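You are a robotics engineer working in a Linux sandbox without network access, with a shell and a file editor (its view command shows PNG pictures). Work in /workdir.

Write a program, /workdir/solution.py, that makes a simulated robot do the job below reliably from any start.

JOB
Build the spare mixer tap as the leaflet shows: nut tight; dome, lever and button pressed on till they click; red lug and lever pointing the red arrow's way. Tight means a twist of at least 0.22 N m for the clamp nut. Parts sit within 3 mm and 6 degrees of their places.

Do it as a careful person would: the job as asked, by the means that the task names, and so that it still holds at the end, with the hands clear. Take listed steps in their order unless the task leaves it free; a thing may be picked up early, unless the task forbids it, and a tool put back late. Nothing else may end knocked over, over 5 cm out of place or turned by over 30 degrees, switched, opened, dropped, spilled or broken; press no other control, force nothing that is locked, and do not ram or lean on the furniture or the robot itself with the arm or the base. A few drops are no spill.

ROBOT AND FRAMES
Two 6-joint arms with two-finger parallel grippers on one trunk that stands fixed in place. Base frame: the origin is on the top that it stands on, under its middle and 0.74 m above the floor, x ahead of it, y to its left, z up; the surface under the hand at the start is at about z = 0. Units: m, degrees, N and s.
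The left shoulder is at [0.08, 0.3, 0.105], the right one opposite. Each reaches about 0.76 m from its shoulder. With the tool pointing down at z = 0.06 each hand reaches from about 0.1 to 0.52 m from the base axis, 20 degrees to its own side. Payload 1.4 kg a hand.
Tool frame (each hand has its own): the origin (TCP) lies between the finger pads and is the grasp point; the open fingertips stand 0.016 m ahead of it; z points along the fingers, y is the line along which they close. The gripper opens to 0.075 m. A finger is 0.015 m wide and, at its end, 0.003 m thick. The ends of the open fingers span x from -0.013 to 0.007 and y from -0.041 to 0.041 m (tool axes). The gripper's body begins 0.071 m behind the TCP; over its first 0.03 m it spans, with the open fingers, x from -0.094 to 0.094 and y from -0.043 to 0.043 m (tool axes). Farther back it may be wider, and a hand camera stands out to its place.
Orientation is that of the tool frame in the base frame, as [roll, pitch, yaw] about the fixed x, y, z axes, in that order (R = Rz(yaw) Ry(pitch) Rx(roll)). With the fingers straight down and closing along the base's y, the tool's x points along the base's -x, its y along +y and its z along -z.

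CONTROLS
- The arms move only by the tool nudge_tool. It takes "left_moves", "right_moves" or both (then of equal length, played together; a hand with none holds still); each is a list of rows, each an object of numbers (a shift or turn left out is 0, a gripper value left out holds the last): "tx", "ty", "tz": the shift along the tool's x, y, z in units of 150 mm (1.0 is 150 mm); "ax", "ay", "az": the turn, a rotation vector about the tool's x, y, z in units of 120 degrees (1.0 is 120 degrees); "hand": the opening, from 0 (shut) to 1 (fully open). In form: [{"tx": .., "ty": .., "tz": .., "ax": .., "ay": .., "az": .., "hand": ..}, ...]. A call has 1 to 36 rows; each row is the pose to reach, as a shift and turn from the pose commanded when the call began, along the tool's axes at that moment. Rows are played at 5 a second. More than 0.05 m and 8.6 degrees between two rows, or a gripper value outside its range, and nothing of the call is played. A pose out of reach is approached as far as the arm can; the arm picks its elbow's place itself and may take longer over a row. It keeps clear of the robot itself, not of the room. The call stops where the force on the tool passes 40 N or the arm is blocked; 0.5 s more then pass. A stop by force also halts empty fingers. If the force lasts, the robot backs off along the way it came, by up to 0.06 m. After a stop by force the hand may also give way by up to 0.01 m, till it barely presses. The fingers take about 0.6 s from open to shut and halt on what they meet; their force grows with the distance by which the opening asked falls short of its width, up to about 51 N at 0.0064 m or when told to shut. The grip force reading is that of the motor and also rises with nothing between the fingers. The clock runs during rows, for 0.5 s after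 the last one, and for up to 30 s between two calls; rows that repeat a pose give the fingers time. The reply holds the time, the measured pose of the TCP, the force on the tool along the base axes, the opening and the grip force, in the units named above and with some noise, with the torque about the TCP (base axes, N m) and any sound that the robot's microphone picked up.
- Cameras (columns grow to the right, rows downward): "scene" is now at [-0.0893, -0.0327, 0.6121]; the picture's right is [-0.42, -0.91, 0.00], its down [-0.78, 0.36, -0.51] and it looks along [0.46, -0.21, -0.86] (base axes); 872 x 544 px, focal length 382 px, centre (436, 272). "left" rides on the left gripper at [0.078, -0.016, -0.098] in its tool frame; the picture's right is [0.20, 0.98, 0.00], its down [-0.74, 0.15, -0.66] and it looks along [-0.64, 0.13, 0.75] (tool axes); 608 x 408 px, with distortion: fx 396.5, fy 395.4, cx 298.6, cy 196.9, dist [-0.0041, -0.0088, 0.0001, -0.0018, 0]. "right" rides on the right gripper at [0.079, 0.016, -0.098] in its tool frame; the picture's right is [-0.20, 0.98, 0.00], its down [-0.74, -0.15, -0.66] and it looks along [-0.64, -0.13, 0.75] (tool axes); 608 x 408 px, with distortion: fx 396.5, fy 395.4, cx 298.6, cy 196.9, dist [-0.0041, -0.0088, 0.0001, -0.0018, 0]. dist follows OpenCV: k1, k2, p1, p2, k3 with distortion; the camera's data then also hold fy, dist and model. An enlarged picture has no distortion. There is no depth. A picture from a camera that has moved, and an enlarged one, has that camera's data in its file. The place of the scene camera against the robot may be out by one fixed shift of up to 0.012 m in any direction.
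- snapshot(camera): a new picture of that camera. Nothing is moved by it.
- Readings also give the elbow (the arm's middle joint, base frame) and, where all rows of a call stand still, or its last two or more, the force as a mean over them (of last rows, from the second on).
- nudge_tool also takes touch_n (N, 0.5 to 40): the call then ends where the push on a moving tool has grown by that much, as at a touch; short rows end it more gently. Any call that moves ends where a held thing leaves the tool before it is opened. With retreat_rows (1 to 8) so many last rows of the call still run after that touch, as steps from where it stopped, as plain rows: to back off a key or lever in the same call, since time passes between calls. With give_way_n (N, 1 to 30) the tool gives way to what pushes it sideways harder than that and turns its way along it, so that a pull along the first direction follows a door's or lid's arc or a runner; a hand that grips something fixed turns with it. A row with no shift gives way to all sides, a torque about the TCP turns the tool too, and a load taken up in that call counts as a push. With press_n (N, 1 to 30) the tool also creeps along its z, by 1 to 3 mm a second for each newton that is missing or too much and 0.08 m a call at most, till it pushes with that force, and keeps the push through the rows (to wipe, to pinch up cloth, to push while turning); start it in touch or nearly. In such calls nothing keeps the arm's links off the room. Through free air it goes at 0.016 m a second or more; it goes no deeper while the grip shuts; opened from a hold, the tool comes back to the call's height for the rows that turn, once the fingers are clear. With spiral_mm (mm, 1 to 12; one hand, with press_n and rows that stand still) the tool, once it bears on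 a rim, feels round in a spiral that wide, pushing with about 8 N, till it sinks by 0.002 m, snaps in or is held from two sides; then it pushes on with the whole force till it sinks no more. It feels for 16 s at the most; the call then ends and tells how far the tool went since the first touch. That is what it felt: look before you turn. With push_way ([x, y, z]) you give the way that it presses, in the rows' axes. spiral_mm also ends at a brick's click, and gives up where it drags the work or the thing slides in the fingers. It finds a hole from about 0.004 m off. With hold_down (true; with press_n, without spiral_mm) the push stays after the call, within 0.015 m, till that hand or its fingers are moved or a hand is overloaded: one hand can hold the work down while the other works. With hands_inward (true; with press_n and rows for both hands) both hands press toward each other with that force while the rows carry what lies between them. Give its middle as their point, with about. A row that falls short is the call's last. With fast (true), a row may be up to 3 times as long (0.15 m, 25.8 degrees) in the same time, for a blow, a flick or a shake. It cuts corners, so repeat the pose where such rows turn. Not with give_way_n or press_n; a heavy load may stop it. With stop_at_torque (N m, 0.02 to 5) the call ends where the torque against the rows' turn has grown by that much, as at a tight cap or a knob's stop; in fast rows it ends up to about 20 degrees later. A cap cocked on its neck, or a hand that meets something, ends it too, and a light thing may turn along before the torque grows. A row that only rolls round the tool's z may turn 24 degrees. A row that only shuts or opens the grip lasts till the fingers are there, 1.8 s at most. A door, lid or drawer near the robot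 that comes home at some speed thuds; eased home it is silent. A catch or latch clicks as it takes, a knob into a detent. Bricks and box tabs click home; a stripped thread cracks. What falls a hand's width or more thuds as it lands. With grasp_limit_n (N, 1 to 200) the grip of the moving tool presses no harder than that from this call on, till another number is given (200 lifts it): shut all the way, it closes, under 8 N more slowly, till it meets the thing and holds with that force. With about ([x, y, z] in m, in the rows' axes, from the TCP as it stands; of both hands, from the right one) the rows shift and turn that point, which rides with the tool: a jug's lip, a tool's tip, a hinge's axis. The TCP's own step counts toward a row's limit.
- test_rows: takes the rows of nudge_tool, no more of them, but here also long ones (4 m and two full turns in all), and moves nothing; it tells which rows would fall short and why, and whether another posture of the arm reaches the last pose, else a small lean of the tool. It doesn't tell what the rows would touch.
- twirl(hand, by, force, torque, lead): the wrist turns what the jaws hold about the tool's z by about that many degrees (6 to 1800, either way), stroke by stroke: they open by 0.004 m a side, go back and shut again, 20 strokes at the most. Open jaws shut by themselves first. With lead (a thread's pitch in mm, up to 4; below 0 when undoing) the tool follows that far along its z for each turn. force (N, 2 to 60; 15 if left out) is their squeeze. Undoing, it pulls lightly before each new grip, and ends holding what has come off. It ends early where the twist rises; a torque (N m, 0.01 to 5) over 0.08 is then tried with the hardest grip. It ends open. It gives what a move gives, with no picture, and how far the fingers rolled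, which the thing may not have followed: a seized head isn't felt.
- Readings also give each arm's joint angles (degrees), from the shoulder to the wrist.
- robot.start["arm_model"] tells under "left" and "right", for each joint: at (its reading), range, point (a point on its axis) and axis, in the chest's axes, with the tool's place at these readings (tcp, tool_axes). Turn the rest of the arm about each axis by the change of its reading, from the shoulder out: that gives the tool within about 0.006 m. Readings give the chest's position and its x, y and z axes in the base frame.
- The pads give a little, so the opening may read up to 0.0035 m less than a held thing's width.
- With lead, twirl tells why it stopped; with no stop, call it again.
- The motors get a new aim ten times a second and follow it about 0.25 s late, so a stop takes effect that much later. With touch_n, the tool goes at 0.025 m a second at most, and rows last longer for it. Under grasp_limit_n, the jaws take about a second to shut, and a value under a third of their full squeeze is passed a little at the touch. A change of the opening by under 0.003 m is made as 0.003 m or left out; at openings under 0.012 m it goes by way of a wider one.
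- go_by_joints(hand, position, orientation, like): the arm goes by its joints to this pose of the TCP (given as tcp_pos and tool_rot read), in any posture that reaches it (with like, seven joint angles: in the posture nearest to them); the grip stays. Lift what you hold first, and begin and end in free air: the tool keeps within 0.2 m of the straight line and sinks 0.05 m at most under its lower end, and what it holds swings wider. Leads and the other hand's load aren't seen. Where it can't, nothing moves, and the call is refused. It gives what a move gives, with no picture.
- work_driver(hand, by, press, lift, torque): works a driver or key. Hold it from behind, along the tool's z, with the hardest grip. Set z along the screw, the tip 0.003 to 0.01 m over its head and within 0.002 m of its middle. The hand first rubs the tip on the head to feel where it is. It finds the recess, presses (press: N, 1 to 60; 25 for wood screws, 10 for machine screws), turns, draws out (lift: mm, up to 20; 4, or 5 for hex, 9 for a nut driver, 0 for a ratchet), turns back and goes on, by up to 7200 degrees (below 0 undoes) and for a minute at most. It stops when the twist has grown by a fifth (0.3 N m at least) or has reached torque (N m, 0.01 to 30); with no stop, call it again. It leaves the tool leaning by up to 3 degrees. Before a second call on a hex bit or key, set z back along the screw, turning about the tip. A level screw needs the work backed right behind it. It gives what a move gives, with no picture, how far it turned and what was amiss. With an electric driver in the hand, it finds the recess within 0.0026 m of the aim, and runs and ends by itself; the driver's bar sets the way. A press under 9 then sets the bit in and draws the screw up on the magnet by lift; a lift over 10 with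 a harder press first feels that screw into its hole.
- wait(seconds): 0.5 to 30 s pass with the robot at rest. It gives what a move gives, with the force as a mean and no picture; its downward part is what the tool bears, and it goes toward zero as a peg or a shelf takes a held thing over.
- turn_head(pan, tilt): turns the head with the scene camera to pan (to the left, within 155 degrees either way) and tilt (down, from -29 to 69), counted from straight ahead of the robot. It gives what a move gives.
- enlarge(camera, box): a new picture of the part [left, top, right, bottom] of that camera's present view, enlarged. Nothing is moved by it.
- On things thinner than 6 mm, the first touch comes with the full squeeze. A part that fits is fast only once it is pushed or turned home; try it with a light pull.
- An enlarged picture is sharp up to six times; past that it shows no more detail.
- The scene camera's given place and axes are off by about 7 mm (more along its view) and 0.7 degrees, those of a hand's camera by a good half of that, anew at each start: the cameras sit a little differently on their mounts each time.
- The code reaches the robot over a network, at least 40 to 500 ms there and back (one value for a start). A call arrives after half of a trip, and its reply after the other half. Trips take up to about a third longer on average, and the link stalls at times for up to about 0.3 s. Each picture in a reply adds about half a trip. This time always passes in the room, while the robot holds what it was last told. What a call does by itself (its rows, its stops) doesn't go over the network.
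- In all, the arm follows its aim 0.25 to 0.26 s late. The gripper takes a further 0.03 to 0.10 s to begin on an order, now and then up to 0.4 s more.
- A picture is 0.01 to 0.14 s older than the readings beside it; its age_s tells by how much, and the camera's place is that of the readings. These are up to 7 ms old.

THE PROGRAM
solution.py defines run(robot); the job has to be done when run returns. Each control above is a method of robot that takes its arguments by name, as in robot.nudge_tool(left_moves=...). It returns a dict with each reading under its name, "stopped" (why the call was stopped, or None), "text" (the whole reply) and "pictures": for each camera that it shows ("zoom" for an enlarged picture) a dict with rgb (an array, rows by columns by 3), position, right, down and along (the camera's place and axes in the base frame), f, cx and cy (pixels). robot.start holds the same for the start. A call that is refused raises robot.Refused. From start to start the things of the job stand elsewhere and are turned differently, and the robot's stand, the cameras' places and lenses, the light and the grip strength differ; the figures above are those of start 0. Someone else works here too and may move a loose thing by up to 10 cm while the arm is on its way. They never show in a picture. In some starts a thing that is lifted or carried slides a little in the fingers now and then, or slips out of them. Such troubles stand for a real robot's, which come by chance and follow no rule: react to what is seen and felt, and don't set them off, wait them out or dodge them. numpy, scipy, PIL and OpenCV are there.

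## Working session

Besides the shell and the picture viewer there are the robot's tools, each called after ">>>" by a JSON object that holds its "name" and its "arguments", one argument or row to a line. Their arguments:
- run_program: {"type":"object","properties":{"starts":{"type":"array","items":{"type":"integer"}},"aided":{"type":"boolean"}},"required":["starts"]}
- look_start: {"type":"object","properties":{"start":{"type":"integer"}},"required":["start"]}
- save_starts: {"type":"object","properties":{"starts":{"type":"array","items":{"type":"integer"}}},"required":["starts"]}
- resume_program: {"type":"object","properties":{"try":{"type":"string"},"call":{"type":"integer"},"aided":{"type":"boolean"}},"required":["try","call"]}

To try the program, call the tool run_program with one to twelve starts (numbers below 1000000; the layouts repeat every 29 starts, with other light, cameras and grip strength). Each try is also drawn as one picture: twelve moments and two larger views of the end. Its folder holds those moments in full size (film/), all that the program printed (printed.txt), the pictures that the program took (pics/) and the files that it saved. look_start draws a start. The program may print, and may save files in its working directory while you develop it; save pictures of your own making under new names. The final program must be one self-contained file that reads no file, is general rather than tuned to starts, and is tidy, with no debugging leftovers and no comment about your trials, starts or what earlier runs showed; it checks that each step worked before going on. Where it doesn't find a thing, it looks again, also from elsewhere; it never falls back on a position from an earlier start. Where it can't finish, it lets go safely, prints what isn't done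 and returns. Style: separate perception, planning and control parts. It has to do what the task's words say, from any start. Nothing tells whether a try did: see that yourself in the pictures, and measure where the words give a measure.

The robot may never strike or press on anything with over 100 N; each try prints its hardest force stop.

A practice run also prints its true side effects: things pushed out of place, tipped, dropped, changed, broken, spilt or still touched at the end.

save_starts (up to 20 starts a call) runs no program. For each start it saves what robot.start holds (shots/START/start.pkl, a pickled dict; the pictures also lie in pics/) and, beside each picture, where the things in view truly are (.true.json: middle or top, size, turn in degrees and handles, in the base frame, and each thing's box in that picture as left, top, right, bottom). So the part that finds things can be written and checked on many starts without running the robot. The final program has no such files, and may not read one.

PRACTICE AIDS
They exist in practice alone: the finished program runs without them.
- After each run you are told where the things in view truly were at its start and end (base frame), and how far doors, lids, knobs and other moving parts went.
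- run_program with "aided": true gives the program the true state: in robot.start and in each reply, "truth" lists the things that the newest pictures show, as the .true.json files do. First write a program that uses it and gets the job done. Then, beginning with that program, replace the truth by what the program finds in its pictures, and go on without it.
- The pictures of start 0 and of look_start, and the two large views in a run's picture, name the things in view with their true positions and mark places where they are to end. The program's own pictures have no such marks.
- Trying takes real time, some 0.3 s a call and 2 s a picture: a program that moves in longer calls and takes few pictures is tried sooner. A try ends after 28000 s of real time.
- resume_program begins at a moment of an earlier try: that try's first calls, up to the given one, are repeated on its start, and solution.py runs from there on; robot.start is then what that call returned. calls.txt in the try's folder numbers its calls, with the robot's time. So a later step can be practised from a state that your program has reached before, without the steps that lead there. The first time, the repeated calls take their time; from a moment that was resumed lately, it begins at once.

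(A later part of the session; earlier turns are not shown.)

```bash
cd /workdir; for s in 2 5; do echo START $s; grep -B12 -A14 -m1 "cannot be fitted" runs/017_start$s/out.txt | cut -c1-170; done; echo START 7;  sed -n '/^==.* spout \[/,/^== spout yaw/p' runs/017_start7/out.txt | grep -v "push" | cut -c1-190 | head -60
```

```text
START 2
   [492 913s] push 18 miss [-0.25 -1.15 -2.88 -0.16  0.31 -0.08] F [ 0.7 -1.1 16.1] M [0.04 0.1  0.  ] op 35.2 59.4
  [493 915.0] None heard: snap
   [493 915s] push 22 miss [-0.69 -0.67 -4.82 -0.23  0.58 -0.05] F [ 0.  -2.  20.2] M [0.17 0.18 0.06] op 35.2 60.3
   [496 919s] fingers miss [ 0.5  -0.1   0.33  0.05  0.09 -0.  ] F [ 0.5 -0.7  0.3] M [-0.05  0.04  0.03] op 51.0 0.1
   [498 925s] travel miss [-2.2  -1.16  0.68  0.03  0.12  0.  ] F [-0.4 -0.6 -0.8] M [ 0.01  0.   -0.01] op 51.0 0.1
[499 925s] ontap lever 0.80 297 [ -0.22  -0.01 140.97  -0.12  -0.77  -0.18]
   truth steel lever [0.356, 0.195, 0.159] -96.0 0 [0.142, 0.176]
== [499 925s] button [333. -50.   0.] left 0.6 374 None
   [500 931s] travel miss [ 1.92 -0.8   0.63 -0.01 -0.29 -0.15] F [-0.1  0.1 -0.4] M [-0.03 -0.01  0.  ] op 33.0 0.0
[501 931s] locate 0.95 394 [-0.64 -2.38  1.14 -0.31  0.07  0.  ]
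   [502 934s] settled miss [ 0.4   0.04  1.5  -0.04 -0.4  -0.12] F [-0.3 -0.3  0.3] M [ 0.04 -0.01  0.02] op 33.0 0.1
   [504 936s] fingers miss [-0.81  1.   -1.45  0.27  0.04 -0.19] F [-0.2  0.7  2.3] M [-0.02  0.03  0.02] op 15.8 60.3
the button cannot be fitted as it is held; trying again
   [508 944s] travel miss [-0.   -0.22 -0.32  0.05  0.1   0.26] F [ 0.  -0.9 -0.8] M [0.02 0.   0.  ] op 15.8 59.4
[509 944s] held 0.72 255 [ 0.08  0.3   0.63  0.19 -0.33 -0.09]
   [510 947s] lower to 0.0 lag 0.7 miss [ 0.54  0.42  0.67 -0.01  0.18  0.13] F [-0.4  1.6  3.8] M [0.02 0.01 0.01] op 15.8 60.5
   [511 948s] bear [3.] at 0.0 lag 0.4 miss [ 0.26  0.53 -0.27  0.08  0.2   0.13] F [0.  0.8 3.7] M [ 0.    0.04 -0.02] op 15.8 59.6
   [513 951s] fingers miss [ 0.47 -0.21  0.38 -0.1  -0.02 -0.  ] F [-0.3  0.3  0.2] M [0.   0.07 0.02] op 31.9 0.0
   [515 958s] travel miss [-0.35 -3.15  2.08  0.29 -0.53 -0.1 ] F [-0.6  1.2 -0.3] M [-0.04  0.02 -0.01] op 31.9 0.1
== [521 966s] button [156.  18.   0.] left 0.6 374 None
   [522 972s] travel miss [-0.31 -0.17  0.87 -0.15  0.26 -0.33] F [-0.7  0.6  0.2] M [-0.02 -0.01 -0.02] op 31.9 0.1
[523 972s] locate 0.98 408 [-0.52 -2.76  0.56 -0.22  0.09  0.  ]
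   [524 974s] settled miss [ 0.29  0.44  1.01  0.1   0.09 -0.3 ] F [ 0.5 -1.1  0.1] M [ 0.   -0.01  0.01] op 31.9 0.1
   [526 977s] fingers miss [-0.37  3.13 -1.09  0.8   0.19 -0.36] F [-0.5  0.   1.9] M [ 0.03 -0.01  0.02] op 15.8 60.1
   [528 982s] travel miss [ 0.76  0.39 -0.09 -0.08 -0.06 -0.  ] F [-0.9  0.  -0.6] M [-0.01  0.    0.02] op 15.8 60.1
[529 982s] held 0.85 168 [ 0.01  0.3  -0.05  0.17 -0.66 -0.32]
[529 982s] tap [ 1.06  0.84 -0.45 -0.05  0.02  0.08] True
START 5
   [456 766s] push 14 miss [-0.38  0.31 -0.47  0.24  0.14  0.1 ] F [-0.2 -0.2 14.1] M [-0.03 -0.06  0.05] op 35.0 52.0
  [457 767.1] None heard: snap
   [457 767s] push 18 miss [-0.89  0.18 -1.62  0.34  0.24  0.03] F [-0.8  0.3 16.6] M [-0.04 -0.21 -0.04] op 35.0 52.2
   [460 770s] fingers miss [ 0.    0.12 -0.22 -0.1  -0.2   0.07] F [ 0.3 -0.5 -0.3] M [-0.01  0.02  0.  ] op 51.1 0.1
   [462 776s] travel miss [ 1.59 -0.14 -3.48 -0.3   0.63  0.3 ] F [-0.9 -0.5  0.7] M [-0.04  0.    0.01] op 51.1 0.0
[463 776s] ontap lever 0.83 307 [  0.17  -0.42 141.62   0.07  -0.59   0.07]
   truth steel lever [0.285, 0.21, 0.159] -90.0 0 [0.142, 0.176]
== [463 776s] button [146. 134.   0.] left 0.8 430 None
   [464 781s] travel miss [ 1.1   0.21 -1.14  0.2  -0.48 -0.12] F [0.5 0.5 0.4] M [-0.01 -0.01 -0.02] op 32.9 0.1
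[465 781s] locate 0.97 402 [ 1.34 -0.81  0.86  0.08 -0.36  0.  ]
   [466 783s] settled miss [-0.25  0.05  0.6   0.15 -0.32  0.22] F [-0.3 -0.7  0.7] M [ 0.01  0.02 -0.01] op 32.9 0.1
   [468 785s] fingers miss [-0.79  1.63 -1.55  0.18  0.52 -0.02] F [-0.1 -0.3  1. ] M [-0.01 -0.01  0.04] op 15.9 51.8
the button cannot be fitted as it is held; trying again
   [472 793s] travel miss [-0.12  0.64 -0.27  0.3  -0.16 -0.13] F [ 0.   0.6 -0.1] M [ 0.04 -0.02  0.03] op 15.9 51.1
[473 793s] held 0.70 270 [ 1.25  0.26 -1.45  0.4  -1.8   0.77]
   [474 795s] lower to 0.0 lag 2.9 miss [-0.35 -0.47  2.84 -0.61 -0.01 -0.26] F [-0.1  0.4  0.5] M [0.02 0.01 0.01] op 15.9 52.1
   [475 796s] bear [3.] at 0.0 lag 2.8 miss [-0.05 -0.19 -0.07 -0.2  -0.03 -0.22] F [ 0.6 -1.2  2. ] M [-0.05  0.01 -0.05] op 15.9 52.3
   [477 798s] fingers miss [ 0.14 -0.4   0.54 -0.13  0.17  0.12] F [ 0.8 -0.1 -0.6] M [ 0.   -0.03 -0.02] op 31.7 0.0
   [479 804s] travel miss [-0.17  1.65 -1.01  0.07  0.02  0.42] F [ 0.7 -0.5 -0.5] M [-0.01  0.02  0.02] op 31.7 0.1
== [485 811s] button [119.  15.   0.] left 0.7 430 None
   [486 817s] travel miss [ 0.17 -0.76 -0.85 -0.3   0.17 -0.14] F [-1.6  1.   1.3] M [-0.02 -0.06  0.04] op 31.7 0.1
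[487 817s] locate 0.88 366 [ 2.47 -1.68  0.96 -0.38 -0.06 -0.  ]
   [490 821s] settled miss [ 0.4   0.97 -2.57  0.41  0.14  0.25] F [ 0.   1.  -0.4] M [ 0.01 -0.01  0.05] op 31.7 0.0
   [492 823s] fingers miss [-0.23  1.37 -0.94  0.6   0.16 -0.05] F [-0.7  1.2  2.9] M [-0.01 -0.04  0.02] op 15.9 51.6
   [494 829s] travel miss [-0.73 -0.65  0.18 -0.18 -0.08  0.04] F [-0.2 -0.3 -0.9] M [-0.01 -0.03  0.01] op 15.9 51.7
[495 829s] held 0.80 144 [-0.39  0.54 -0.15  0.42  0.04 -0.53]
[495 829s] tap [ 1.08  1.36 -0.44  0.1   0.13  0.06] True
START 7
== [178 270s] spout [ 492.37 -385.05   10.04] right 1.5 11 None
   [179 276s] travel miss [-1.74  0.03 -0.6  -0.04  0.14  0.18] F [-0.1  0.1  0.2] M [-0.03 -0.04  0.  ] op 43.0 0.1
[180 276s] locate 0.94 73 [ 5.99  1.11  1.39 -0.71 -0.12  1.3 ]
   [183 281s] settled miss [ 0.64  1.16 -0.15 -0.18 -0.18  0.15] F [ 0.4 -0.1  0.2] M [-0.05 -0.02  0.01] op 43.0 0.0
   [186 284s] settled miss [ 1.15 -0.05  1.28  0.12 -0.38 -0.19] F [0.  0.8 0.5] M [-0.02 -0.01 -0.01] op 43.0 0.1
   [187 286s] fingers miss [-0.55 -0.06  0.07  0.14  0.2  -0.15] F [-1.9  0.5  2.7] M [0.12 0.03 0.  ] op 25.0 56.9
   [189 293s] travel miss [-0.64  0.56  2.14  0.39  0.3   0.36] F [ 0.1 -0.4 -3.9] M [ 0.06 -0.04  0.01] op 24.8 56.6
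[190 293s] held 0.83 225 [-0.35  0.61 -0.88  1.54  0.86  0.15]
[190 293s] tap [-0.35 -0.15  0.56  0.06 -0.01 -0.09] True
   [193 298s] settled miss [0.58 0.81 0.72 0.28 0.01 0.14] F [-0.6  0.1 -3.8] M [-0.02  0.   -0.02] op 24.8 57.1
[194 298s] held 0.79 209 [-0.03  0.95  2.63  1.18  0.6  -0.3 ]
[194 298s] tap [ 0.06  0.   -0.04  0.04 -0.03 -0.06] True
   [197 303s] settled miss [-0.32 -0.43  1.08  0.08  0.07  0.13] F [-0.1 -1.  -3.8] M [ 0.06  0.   -0.01] op 24.8 57.1
[198 303s] held 0.89 233 [-2.05  0.73 -2.58  0.16 -0.77 -0.25]
[198 303s] tap [ 0.01 -0.01  0.06  0.05 -0.03 -0.06] True
   [199 305s] settled miss [-0.18 -0.21  1.19  0.16 -0.24  0.06] F [-0.4 -0.2 -3.3] M [ 0.03 -0.03  0.  ] op 24.8 57.4
[200 305s] held 0.88 232 [-0.18  0.11 -1.98 -0.06 -0.37 -0.03]
[200 305s] tap [ 0.08  0.03 -0.05  0.05 -0.03 -0.06] True
   [201 308s] lower to 119.0 lag 6.8 miss [ 1.01  4.3   8.08  1.45 -0.5   0.3 ] F [ 1.2  0.1 -0.5] M [-0.15 -0.03  0.01] op 24.5 57.2
   [202 310s] bear [2.5] at 119.0 lag 5.9 miss [-0.15  1.59 -0.35  0.35  0.02  0.08] F [-0.6  0.2 -2.9] M [-0.06 -0.11  0.02] op 24.5 57.1
   [205 319s] feel True off [ 0.09  2.84 58.85  0.44  0.39  0.28] miss [-3.5   1.95 -1.11  0.44  0.39  0.28] F [-1.6 -1.  -2. ] M [-0.06 -0.09 -0.05] op 24.5 57.2
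   [206 321s] lower to 104.0 lag 12.1 miss [-2.82  5.6  14.23  2.35 -0.77  0.57] F [ 0.3  1.4 -1.6] M [-0.08 -0.04  0.02] op 24.5 56.9
   [207 322s] bear [2.5] at 104.0 lag 11.8 miss [-2.17  3.43  0.8   0.75  0.17  0.55] F [-1.1  0.1 -2. ] M [-0.06 -0.07  0.  ] op 24.5 57.3
   [212 340s] feel False off [-1.55  2.34 50.23  0.29  1.05  0.8 ] miss [-7.42  1.12 -0.1   0.29  1.05  0.8 ] F [-1.3 -1.2 -3.7] M [-0.04 -0.05 -0.06] op 24.5 57.2
   [213 342s] bear [5.5] at 104.0 lag -0.4 miss [-5.71  0.86 -9.53 -0.79  2.07  0.61] F [ 0.8  1.3 -0.3] M [-0.19 -0.18  0.08] op 24.5 57.1
   [214 344s] lower to 70.0 lag 14.9 miss [-2.64  9.44 18.63  3.76 -0.85  0.71] F [-0.2  1.5 -1.2] M [-0.07 -0.04  0.02] op 24.5 57.5
   [215 346s] bear [2.5] at 70.0 lag 15.3 miss [-3.4   8.99  3.06  2.18 -0.12  1.09] F [-0.3  0.8 -2. ] M [ 0.04 -0.08 -0.07] op 24.5 56.9
   [220 364s] feel False off [-2.59 12.88 21.01  1.88  0.72  2.01] miss [-10.38   8.19   2.74   1.88   0.72   2.01] F [-2.2  0.1 -0.7] M [-0.09 -0.06 -0.14] op 24.5 56.8
   [221 366s] bear [5.5] at 70.0 lag 12.9 miss [-5.38  9.63  0.91  2.07  0.48  1.55] F [0.5 2.  0.7] M [-0.14 -0.15  0.14] op 24.5 57.2
   [222 367s] bear [5.5] at 70.0 lag 11.3 miss [-4.87 10.6   1.66  2.24  0.43  1.51] F [0.8 2.7 0.8] M [-0.19 -0.16  0.11] op 24.5 56.9
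   [223 369s] bear [5.5] at 70.0 lag 9.8 miss [-5.16 11.36  1.71  2.38  0.27  1.51] F [1.2 2.2 0.9] M [-0.21 -0.18  0.09] op 24.5 57.7
   [224 370s] bear [5.5] at 70.0 lag 8.3 miss [-4.85 11.52  1.93  2.55  0.23  1.48] F [0.3 2.9 1.8] M [-0.21 -0.19  0.13] op 24.5 56.5
   [226 375s] feel True off [-2.69 16.88 12.16  2.34  0.63  1.78] miss [-6.53 11.79  1.42  2.34  0.63  1.78] F [-1.4 -0.8 -0.9] M [-0.09 -0.21  0.  ] op 24.5 57.1
   [227 377s] bear [5.5] at 70.0 lag 5.4 miss [-1.36 -0.27  0.02  0.21  0.48 -0.12] F [2.  1.8 2.7] M [-0.38 -0.22  0.13] op 24.5 56.9
   [231 390s] feel True off [ 0.55 -1.47  9.15 -0.44  0.34 -0.06] miss [-3.93 -0.8  -2.5  -0.44  0.34 -0.06] F [-2.9 -2.9  1.5] M [-0.39 -0.29 -0.2 ] op 24.5 57.5
   [232 393s] lower to 64.0 lag 11.6 miss [-1.23  1.38 12.37  1.01 -0.49 -0.13] F [ 0.  -0.1  0.5] M [-0.27 -0.06 -0.06] op 24.5 57.2
   [233 394s] bear [2.5] at 64.0 lag 11.2 miss [-0.7   1.19 -0.1   0.31 -0.11 -0.08] F [ 0.4 -0.5 -1.5] M [-0.13 -0.1  -0.02] op 24.5 57.3
   [238 412s] feel False off [ 0.16  0.36 10.41 -0.13  0.6   0.44] miss [-5.87  0.09 -0.36 -0.13  0.6   0.44] F [-2.6 -1.2 -1.1] M [-0.22 -0.14 -0.17] op 24.5 56.8
   [239 414s] bear [5.5] at 64.0 lag 9.9 miss [-2.39  1.06  0.27  0.25  0.43  0.31] F [-0.1 -0.7  1.7] M [-0.32 -0.22 -0.03] op 24.5 56.8
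   [244 432s] feel False off [-0.63  0.52  8.87  0.07  0.66  0.27] miss [-6.36  0.15 -0.28  0.07  0.66  0.27] F [-1.2  0.2  2.1] M [-0.53 -0.32 -0.2 ] op 24.5 57.3
   [245 436s] lower to 134.0 lag 0.5 miss [-0.83  2.35  1.31  0.49  0.14  0.18] F [ 0.5 -0.6 -4. ] M [0.06 0.03 0.01] op 24.5 56.5
the spout did not slide on; trying again
   [248 444s] travel miss [-2.6   0.67  3.35  0.03 -0.75 -0.07] F [ 0.7 -0.3 -3. ] M [ 0.   -0.03 -0.02] op 24.5 57.2
   [256 460s] travel miss [-1.03  0.75  2.78  0.35  0.06  0.48] F [ 0.9 -1.2 -3.4] M [ 0.08  0.02 -0.03] op 24.5 57.4
[257 460s] held 0.60 101 [  1.04   0.02 -13.29   2.59  27.85  -1.6 ]
[257 460s] tap [-0.65 -0.39  1.17  0.03  0.07 -0.05] True
   [260 466s] settled miss [-0.35 -0.98 -1.24  0.05  0.02 -0.06] F [ 0.6 -0.2 -3.7] M [ 0.07  0.04 -0.02] op 24.5 56.7
the spout cannot be fitted as it is held; trying again
   [264 477s] travel miss [ 0.91 -0.64 -0.06  0.1  -0.53 -0.15] F [ 0.2 -1.  -4. ] M [ 0.02 -0.02  0.  ] op 24.5 57.1
[265 477s] held 0.54 48 [-2.46 -0.24  4.2  -0.67 -0.01 -1.07]
   [266 479s] lower to 12.3 lag 0.9 miss [ 0.55  0.12  2.69 -0.05 -0.83 -0.04] F [ 0.3  0.3 -1.7] M [0.03 0.22 0.  ] op 24.5 56.7
   [267 481s] bear [3.] at 12.3 lag 0.4 miss [ 0.65  0.02  1.45 -0.03 -0.93 -0.14] F [ 0.1 -1.1  0. ] M [0.07 0.1  0.03] op 24.5 57.5
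   [269 484s] fingers miss [ 0.   -0.59  0.01  0.17 -0.07  0.13] F [-0.2 -0.3  0. ] M [ 0.   -0.01 -0.01] op 40.5 0.1
   [271 491s] travel miss [ 0.04  0.8  -1.32 -0.18  0.17 -0.12] F [0.6 1.  0. ] M [ 0.01 -0.01  0.  ] op 40.5 0.1
== [277 498s] spout [253.71 -86.64  11.19] left 0.8 14 None
   [278 504s] travel miss [-0.4   0.57  1.07 -0.09 -0.27 -0.21] F [-1.4  1.1 -0.8] M [ 0.05  0.02 -0.02] op 41.5 0.0
[279 504s] locate 0.88 70 [ 3.57 -0.82  0.18 -0.83 -0.49  0.24]
   [280 507s] settled miss [-0.72 -0.36  2.4  -0.02 -0.08 -0.11] F [-0.3  0.   0.4] M [-0.01 -0.01 -0.01] op 41.5 0.0
   [282 509s] settled miss [-0.07 -0.48  0.61 -0.02 -0.08 -0.01] F [0.2 0.  1.7] M [0.05 0.02 0.01] op 41.5 0.0
   [283 510s] fingers miss [ 0.42 -0.5   0.78 -0.31 -0.08  0.13] F [ 1.9 -2.2  2.9] M [ 0.   -0.02  0.12] op 24.8 57.2
```

```bash
cd /workdir; ls; wc -l src/*.py dev/*.py; cat build.py
```

```text
build.py
dev
pics
runs
shots
solution.py
src
start0
   196 src/a_geometry.py
   169 src/b_shapes.py
   185 src/c_vision.py
   171 src/d_kinematics.py
   113 src/e_locating.py
   539 src/f_planning.py
   224 src/g_control.py
   330 src/h_skills.py
    40 src/i_survey.py
   172 src/j_job.py
    18 dev/board1.py
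    25 dev/board2.py
    31 dev/brdz.py
    19 dev/brdz2.py
    24 dev/brdz3.py
     0 dev/common.py
    42 dev/ctl0.py
     4 dev/ed.py
    35 dev/errm.py
    34 dev/exp1.py
    19 dev/exp2.py
    42 dev/exp3.py
    35 dev/exp4.py
    44 dev/exp5.py
    23 dev/exp6.py
    34 dev/exp7.py
    34 dev/fing.py
    26 dev/fing2.py
    38 dev/fing3.py
   157 dev/hooks.py
    20 dev/k0.py
    56 dev/kin.py
   141 dev/lib.py
    17 dev/mkcal.py
    14 dev/mont.py
    39 dev/plan1.py
   298 dev/pre.py
    13 dev/q.py
    25 dev/selfc.py
    14 dev/selfc2.py
    31 dev/shp1.py
    40 dev/shp2.py
    34 dev/shp3.py
    24 dev/v.py
    18 dev/why.py
  3607 total
#!/usr/bin/env python
"""build.py [exp file] [state.pkl]  -> solution.py"""
import sys,glob,base64,zlib
s=''.join(open(f).read() for f in sorted(glob.glob('/workdir/src/[a-y]_*.py')))
if len(sys.argv)>1:
    st=repr(base64.b64encode(zlib.compress(open(sys.argv[2],'rb').read()))) if len(sys.argv)>2 else 'None'
    s+=open('/workdir/dev/hooks.py').read()+open('/workdir/dev/common.py').read()+'STATE='+st+'\n'+open(sys.argv[1]).read()
compile(s,'solution.py','exec');open('/workdir/solution.py','w').write(s);print(len(s.split('\n')),'lines')
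```

```bash
cd /workdir; cat src/a_geometry.py src/b_shapes.py
```

```text
import math

import cv2
import numpy as np
from scipy.optimize import least_squares
from scipy.sparse.csgraph import dijkstra
from scipy.spatial import ConvexHull
from scipy.spatial.transform import Rotation

# ======================================================================================
# GEOMETRY: poses are 4x4 matrices, lengths are metres, angles are radians
# ======================================================================================

MM = 0.001
DEG = math.pi / 180
UP = np.array([0.0, 0.0, 1.0])


def pose(position=(0, 0, 0), rotation=None):
    T = np.eye(4)
    T[:3, 3] = position
    if rotation is not None:
        T[:3, :3] = rotation
    return T


def shift(x=0.0, y=0.0, z=0.0):
    return pose((x, y, z))


def turn_x(a):
    c, s = math.cos(a), math.sin(a)
    return np.array([[1, 0, 0, 0], [0, c, -s, 0], [0, s, c, 0], [0, 0, 0, 1.0]])


def turn_y(a):
    c, s = math.cos(a), math.sin(a)
    return np.array([[c, 0, s, 0], [0, 1, 0, 0], [-s, 0, c, 0], [0, 0, 0, 1.0]])


def turn_z(a):
    c, s = math.cos(a), math.sin(a)
    return np.array([[c, -s, 0, 0], [s, c, 0, 0], [0, 0, 1, 0], [0, 0, 0, 1.0]])


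def twist(x):
    """Pose from six numbers: a shift and a rotation vector."""
    return pose(x[:3], cv2.Rodrigues(np.array(x[3:6], float))[0])


def untwist(T):
    return np.r_[T[:3, 3], Rotation.from_matrix(T[:3, :3]).as_rotvec()]


def inv(T):
    return pose(-T[:3, :3].T @ T[:3, 3], T[:3, :3].T)


def apply(T, points):
    return np.asarray(points) @ T[:3, :3].T + T[:3, 3]


def carried(T, points):
    """The points (n x 3) under each pose of a stack."""
    return points @ np.swapaxes(T[..., :3, :3], -1, -2) + T[..., None, :3, 3]


def moved(T, x):
    """T shifted and turned about its own origin, along the axes of its parent frame."""
    D = twist(x)
    return pose(T[:3, 3] + D[:3, 3], D[:3, :3] @ T[:3, :3])


def offset(A, B):
    """The six numbers with which moved() takes A to B."""
    return np.r_[B[:3, 3] - A[:3, 3], Rotation.from_matrix(B[:3, :3] @ A[:3, :3].T).as_rotvec()]


def raised(T, height):
    return shift(z=height) @ T


def unit(v):
    return v / (np.linalg.norm(v, axis=-1, keepdims=True) + 1e-12)


def norm(v):
    return float(np.linalg.norm(v))


def wrap(a):
    return (a + math.pi) % (2 * math.pi) - math.pi


def yaw_of(T):
    return math.atan2(T[1, 0] - T[0, 1], T[0, 0] + T[1, 1])


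def tilt_of(T):
    return math.acos(min(1.0, max(-1.0, T[2, 2])))


class Mesh:
    """Closed or open triangle surface that knows which of its edges show in a picture."""

    def __init__(self, vertices, faces, lines=(), crease=50 * DEG):
        self.vertices, self.faces = np.array(vertices, float), np.array(faces, int).reshape(-1, 3)
        a, b, c = self.vertices[self.faces].transpose(1, 0, 2)
        self.normals = unit(np.cross(b - a, c - a))
        owners = {}
        for k, face in enumerate(self.faces.tolist()):
            for i in range(3):
                owners.setdefault(tuple(sorted((face[i], face[i - 1]))), []).append(k)
        self.edges = np.array(list(owners), int).reshape(-1, 2)
        self.sides = np.array([(o[0], o[-1]) for o in owners.values()], int).reshape(-1, 2)
        bend = (self.normals[self.sides[:, 0]] * self.normals[self.sides[:, 1]]).sum(1)
        drawn = {tuple(sorted(line)) for line in lines}
        self.sharp = (bend < math.cos(crease)) | np.array([e in drawn for e in owners])

    def __add__(self, other):
        both = object.__new__(Mesh)
        count = len(self.vertices)
        both.vertices = np.vstack([self.vertices, other.vertices])
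        both.faces = np.vstack([self.faces, other.faces + count])
        both.normals = np.vstack([self.normals, other.normals])
        both.edges = np.vstack([self.edges, other.edges + count])
        both.sides = np.vstack([self.sides, other.sides + len(self.faces)])
        both.sharp = np.r_[self.sharp, other.sharp]
        return both

    def at(self, T):
        placed = object.__new__(Mesh)
        placed.__dict__.update(self.__dict__, vertices=apply(T, self.vertices), normals=self.normals @ T[:3, :3].T)
        return placed

    def facing(self, eye):
        return ((eye - self.vertices[self.faces[:, 0]]) * self.normals).sum(1) > 0

    def outline(self, eye):
        """Vertex pairs of the creases and contours that face the eye."""
        front = self.facing(eye)[self.sides]
        return self.edges[(front[:, 0] != front[:, 1]) | (self.sharp & front.any(1))]

    def hides(self, eye, points, gap=0.8 * MM):
        """Which of the points lie behind this surface, seen from the eye."""
        a, b, c = (self.vertices[self.faces[self.facing(eye)]] - eye).transpose(1, 0, 2)
        rays = points - eye
        volume = (a * np.cross(b, c)).sum(1)
        u, v, w = (rays.astype(np.float32) @ (np.cross(p, q) / volume[:, None]).T.astype(np.float32)
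                   for p, q in ((b, c), (c, a), (a, b)))
        beyond = 1 + gap / np.linalg.norm(rays, axis=1, keepdims=True)
        return ((u > 1e-5) & (v > 1e-5) & (w > 1e-5) & (u + v + w > beyond)).any(1)


def loft(loops, drawn=(), caps=True, crease=50 * DEG):
    """Skin over loops of equal length, each anticlockwise seen from the next; drawn loops always show."""
    count = len(loops[0])
    faces = []
    for base in range(0, count * (len(loops) - 1), count):
        for i in range(count):
            j = (i + 1) % count
            faces += [(base + i, base + j, base + count + j), (base + i, base + count + j, base + count + i)]
    if caps:
        last = count * (len(loops) - 1)
        for i in range(1, count - 1):
            faces += [(0, i + 1, i), (last, last + i, last + i + 1)]
    lines = [(k * count + i, k * count + (i + 1) % count) for k in drawn for i in range(count)]
    return Mesh(np.vstack(loops), faces, lines, crease)


def lathe(profile, drawn=(), caps=True, sides=40, crease=50 * DEG):
    """Turned body from (radius, height) pairs in millimetres, outside upward and inside downward."""
    a = np.arange(sides) * 2 * math.pi / sides
    grow = MM * (1 + (math.pi / sides) ** 2 / 3)
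    return loft([np.c_[r * grow * np.cos(a), r * grow * np.sin(a), np.full(sides, z * MM)] for r, z in profile],
                drawn, caps, crease)


def prism(outline, low, high):
    """Upright prism over a convex anticlockwise outline, in millimetres."""
    return loft([np.c_[outline, np.full(len(outline), z)] * MM for z in (low, high)])


def box(x0, x1, y0, y1, z0, z1):
    return prism([(x0, y0), (x1, y0), (x1, y1), (x0, y1)], z0, z1)


def hull(points, crease=25 * DEG):
    """Convex body round points in millimetres."""
    points = np.array(points, float) * MM
    body = ConvexHull(points)
    faces = body.simplices.copy()
    a, b, c = points[faces].transpose(1, 0, 2)
    flipped = (np.cross(b - a, c - a) * body.equations[:, :3]).sum(1) < 0
    faces[flipped] = faces[flipped, ::-1]
    return Mesh(points, faces, crease=crease)


# ======================================================================================
# SHAPES of the parts, the fixtures and the fingers, in millimetres
# A part's frame has its origin under its axis and x toward its lug, handle or nozzle.
# ======================================================================================

def block(x0, x1, y0, y1, z0, z1, rounding=0.0):
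    """Solid for collision tests: (pose, half sizes, radius of the upright corners)."""
    low, high = np.array([x0, y0, z0]) * MM, np.array([x1, y1, z1]) * MM
    return pose((low + high) / 2), (high - low) / 2, rounding * MM


def disc(radius, z0, z1, x=0.0, y=0.0):
    return block(x - radius, x + radius, y - radius, y + radius, z0, z1, radius)


def rod(a, b, radius):
    """Round solid between two (x, z) points."""
    (x0, z0), (x1, z1) = a, b
    T = shift((x0 + x1) / 2 * MM, 0, (z0 + z1) / 2 * MM) @ turn_y(math.atan2(x1 - x0, z1 - z0))
    return T, np.array([radius, radius, math.hypot(x1 - x0, z1 - z0) / 2 + 1]) * MM, radius * MM


def placed(solids, T):
    return [(T @ where, half, rounding) for where, half, rounding in solids]


def stadium(half_width, half_length):
    a = np.linspace(0, math.pi, 17)
    end = np.c_[half_width * np.cos(a), half_length - half_width + half_width * np.sin(a)]
    return np.vstack([end, -end])


def slab(levels):
    """Plate with round ends, from (half width, half length, height) levels."""
    return loft([np.c_[stadium(w, n), np.full(34, z)] * MM for w, n, z in levels], crease=60 * DEG)


def hole(radius, top, y=0.0):
    """Rim of a hole in a flat face."""
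    return lathe([(radius + 0.3, top + 0.05), (radius, top + 0.05)], drawn=(1,), caps=False).at(shift(y=y * MM))


def pipe(path, hub, sides=20):
    """Bent pipe along (x, z, radius) stations that grows out of an upright hub of that radius."""
    path = np.array(path, float)
    runs = unit(np.diff(path[:, :2], axis=0))
    tangents = unit(np.vstack([runs[:1], runs[1:] + runs[:-1], runs[-1:]]))
    a = np.arange(sides) * 2 * math.pi / sides
    loops = [np.c_[x - tz * r * np.sin(a), r * np.cos(a), z + tx * r * np.sin(a)]
             for (x, z, r), (tx, tz) in zip(path, tangents)]
    loops[0] += np.outer(np.sqrt(hub ** 2 - loops[0][:, 1] ** 2) - loops[0][:, 0], (1, 0, runs[0, 1] / runs[0, 0]))
    return loft([loop * MM for loop in loops], caps=False, crease=70 * DEG)


class Shape:
    """What a thing looks like (mesh) and what it is in the way of (solids)."""

    def __init__(self, name, mesh, solids, weight=0.0, balance=(0, 0, 0)):
        self.name, self.mesh, self.solids = name, mesh, solids
        self.weight, self.balance = weight, np.array(balance) * MM
        self.top = float(mesh.vertices[:, 2].max())
        self.middle = (mesh.vertices.min(0) + mesh.vertices.max(0)) / 2
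        self.radius = float(np.linalg.norm(mesh.vertices - self.middle, axis=1).max())
        self.skin = np.vstack([skin_of(solid) for solid in solids])


def skin_of(solid):
    """Points spread over the rims of a solid."""
    T, half, rounding = solid
    a = np.arange(8) * math.pi / 4 + math.pi / 8
    way = np.c_[np.cos(a), np.sin(a)]
    corners = np.sign(way) * (half[:2] - rounding) + way * rounding
    rim = np.vstack([np.linspace(p, q, max(1, int(norm(p - q) / 0.025)), endpoint=False)
                     for p, q in zip(corners, np.roll(corners, 1, axis=0))])
    heights = np.linspace(-half[2], half[2], 2 + int(half[2] / 0.02))
    return apply(T, np.vstack([np.c_[rim, np.full(len(rim), z)] for z in heights]))


DECK = 40.9
POST_TOP = 127.0
PIN_Y = 95.75
SPOUT_PATH = [(24, 20.9, 11.2), (62, 51.0, 11.8), (100, 83.5, 13.1), (120, 97.6, 13.6), (140, 106.5, 15.6),
              (156, 111.8, 17.4), (164.5, 111.0, 17.8), (170.7, 105.6, 17.3), (177.9, 92.5, 16.6)]


def board_mesh():
    mesh = box(-80, 80, -150, 150, 4.3, DECK) + lathe(
        [(18.75, DECK), (18.75, 68.2), (18.75, 70.7), (18.75, 97.3), (18.75, 99.7), (18.75, 112.3), (17.8, 113.3),
         (17.8, 124.2), (16.5, POST_TOP), (14.9, POST_TOP), (14.3, 126.2), (14.3, 102)],
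        drawn=(1, 2, 3, 4, 10), crease=80 * DEG)
    for side in (-1, 1):
        mesh += box(13.8, 17.6, *sorted((side * 3.6, side * 6.0)), 113.1, 127.2)
        mesh += lathe([(2.77, DECK), (2.77, DECK + 6.7), (1.2, DECK + 10.7)], sides=12).at(shift(y=side * PIN_Y * MM))
    arrow = np.array([(53.5, -11, DECK + 0.1), (73.5, 0, DECK + 0.1), (53.5, 11, DECK + 0.1)]) * MM
    return mesh + Mesh(arrow, [(0, 1, 2)], [(0, 1), (1, 2), (0, 2)])


def lever_mesh():
    hub = lathe([(18.05, 0), (18.05, 17.2), (16.07, 21.4), (3.8, 22.2), (3.8, 26.4), (3.0, 27.4)],
                drawn=(2,), crease=70 * DEG)
    stations = [(16, 7.66, 14.2, 17.2), (62.8, 6.4, 28.1, 31), (68, 3.7, 28.9, 33)]
    return hub + loft([np.array([(x, -y, a), (x, y, a), (x, y, b), (x, -y, b)]) * MM for x, y, a, b in stations])


def leaflet_mesh():
    return loft([np.array([(-96.5, y, 0), (37, y, 265), (96.5, y, 0)]) * MM for y in (-210, 210)], crease=20 * DEG)


BOARD = Shape("board", board_mesh(),
              [block(-80, 80, -150, 150, 0, DECK), disc(18.75, DECK, POST_TOP),
               disc(3, DECK, DECK + 11, y=PIN_Y), disc(3, DECK, DECK + 11, y=-PIN_Y)])
LEAFLET = Shape("leaflet", leaflet_mesh(),
                placed([block(0, 40, -212, 212, -5, 299)], shift(x=-98 * MM) @ turn_y(26.8 * DEG))
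                + [block(-20, 98, -212, 212, 0, 150)])
STAND = Shape("spout stand", box(-36, 194, -36, 36, 0, 14) + lathe([(17.5, 14), (17.5, 57)]),
              [block(-36, 194, -36, 36, 0, 14), disc(17.5, 14, 57)])
REST = Shape("plate rest", box(-85, 85, 58, 70, 0, 14) + box(-85, 85, -70, -58, 0, 14),
             [block(-85, 85, 58, 70, 0, 14), block(-85, 85, -70, -58, 0, 14), block(-7, 7, -60, 60, 0, 10)])
GASKET = Shape("gasket",
               slab([(28, 127, 0), (28, 127, 4)]) + hole(19.4, 4) + hole(3.5, 4, y=PIN_Y) + hole(3.5, 4, y=-PIN_Y),
               [block(-28, 28, -127, 127, 0, 4, 28)], weight=0.4)
PLATE = Shape("deck plate", slab([(27.5, 126, 0), (27.5, 126, 7.5), (26.6, 125.1, 10), (24.5, 123, 11)]) + hole(19.4, 11),
              [block(-27.5, 27.5, -126, 126, 0, 11, 27.5)], weight=1.5)
RING = Shape("bearing ring",
             lathe([(19, 7.2), (19, 0.9), (19.8, 0), (23.5, 0), (24, 0.6), (24, 7.5), (23.5, 8), (19.8, 8), (19, 7.2)],
                   drawn=(0, 5, 6, 7), caps=False, crease=60 * DEG),
             [disc(24, 0, 8)])
SPOUT = Shape("spout",
              lathe([(19.25, 39.9), (19.25, 1.1), (24.7, 1.1), (24.7, 41), (20.4, 41), (19.25, 39.9)],
                    drawn=(0, 4), caps=False, crease=80 * DEG) + pipe(SPOUT_PATH, 24.7),
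              [disc(24.7, 0, 41)] + [rod(a[:2], b[:2], (a[2] + b[2]) / 2) for a, b in zip(SPOUT_PATH, SPOUT_PATH[1:])],
              weight=3.5, balance=(100, 0, 75))
CARTRIDGE = Shape("cartridge",
                  lathe([(14, 0), (14, 25.6), (13.2, 26.4), (9.1, 26.4), (9.1, 31), (8.3, 31.8)],
                        drawn=(1,), crease=80 * DEG)
                  + box(-3.5, 3.5, -5.1, 5.1, 31.8, 51.5) + box(13, 17.3, -2.9, 2.9, 9, 21),
                  [disc(14, 0, 26.4), disc(9.1, 26.4, 31.8), block(-3.5, 3.5, -5.1, 5.1, 31.8, 51.5),
                   block(13, 17.3, -2.9, 2.9, 9, 21)], weight=0.3)
NUT = Shape("clamp nut", lathe([(21.4, 0), (21.4, 16.6), (20.3, 17.7), (9.6, 17.7), (9.6, 13.7)],
                               drawn=(2, 3, 4), crease=80 * DEG), [disc(21.5, 0, 18)], weight=0.4)
DOME = Shape("dome", lathe([(25, 0), (25, 16), (24.2, 21.5), (21.2, 24.2), (17, 25.7), (9.7, 25.7), (9.7, 20.9)],
                           crease=80 * DEG), [disc(25, 0, 26)], weight=0.6)
LEVER = Shape("lever", lever_mesh(), [disc(18, 0, 22), disc(3.8, 22, 27.4), rod((16, 15.7), (68, 31), 7)],
              weight=0.6)
BUTTON = Shape("button", lathe([(8.5, 0), (8.5, 8.2), (5, 9.9), (0.3, 10.5)], drawn=(1,), crease=80 * DEG),
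               [disc(8.5, 0, 10.5)])

# Sections of a finger: z, back edge x, inner face y at the back and at the front, outer face y at the front.
FINGER_SECTIONS = [(-62.8, -95.4, 4.7, 3.8, 21.4), (-50, -93.2, 3.5, 3.1, 21.5), (-40, -57.1, 2.5, 2.5, 17.5),
                   (-28, -43.3, 1.2, 1.7, 12.6), (-16, -30.7, 0, 1, 7.55), (-6, -24, 0, 1, 5.07),
                   (4, -17.1, 0, 1, 3.56), (16.4, -5.1, 0, 0.7, 1.3)]
FINGER_FRONT = 6.5
FINGERTIP = np.array([1.0, 0.0, 16.3]) * MM
FULL_OPENING = 75 * MM


def finger_mesh(side):
    loops = [np.array([(back, y_back, z), (FINGER_FRONT, y_front, z), (FINGER_FRONT, outer, z),
                       (back, min(outer, y_back + 10), z)]) for z, back, y_back, y_front, outer in FINGER_SECTIONS]
    return loft([(loop * (1, side, 1))[::side] * MM for loop in loops])


FINGERS = {side: finger_mesh(side) for side in (1, -1)}


def fingers_at(opening):
    return FINGERS[1].at(shift(y=opening / 2)) + FINGERS[-1].at(shift(y=-opening / 2))
```

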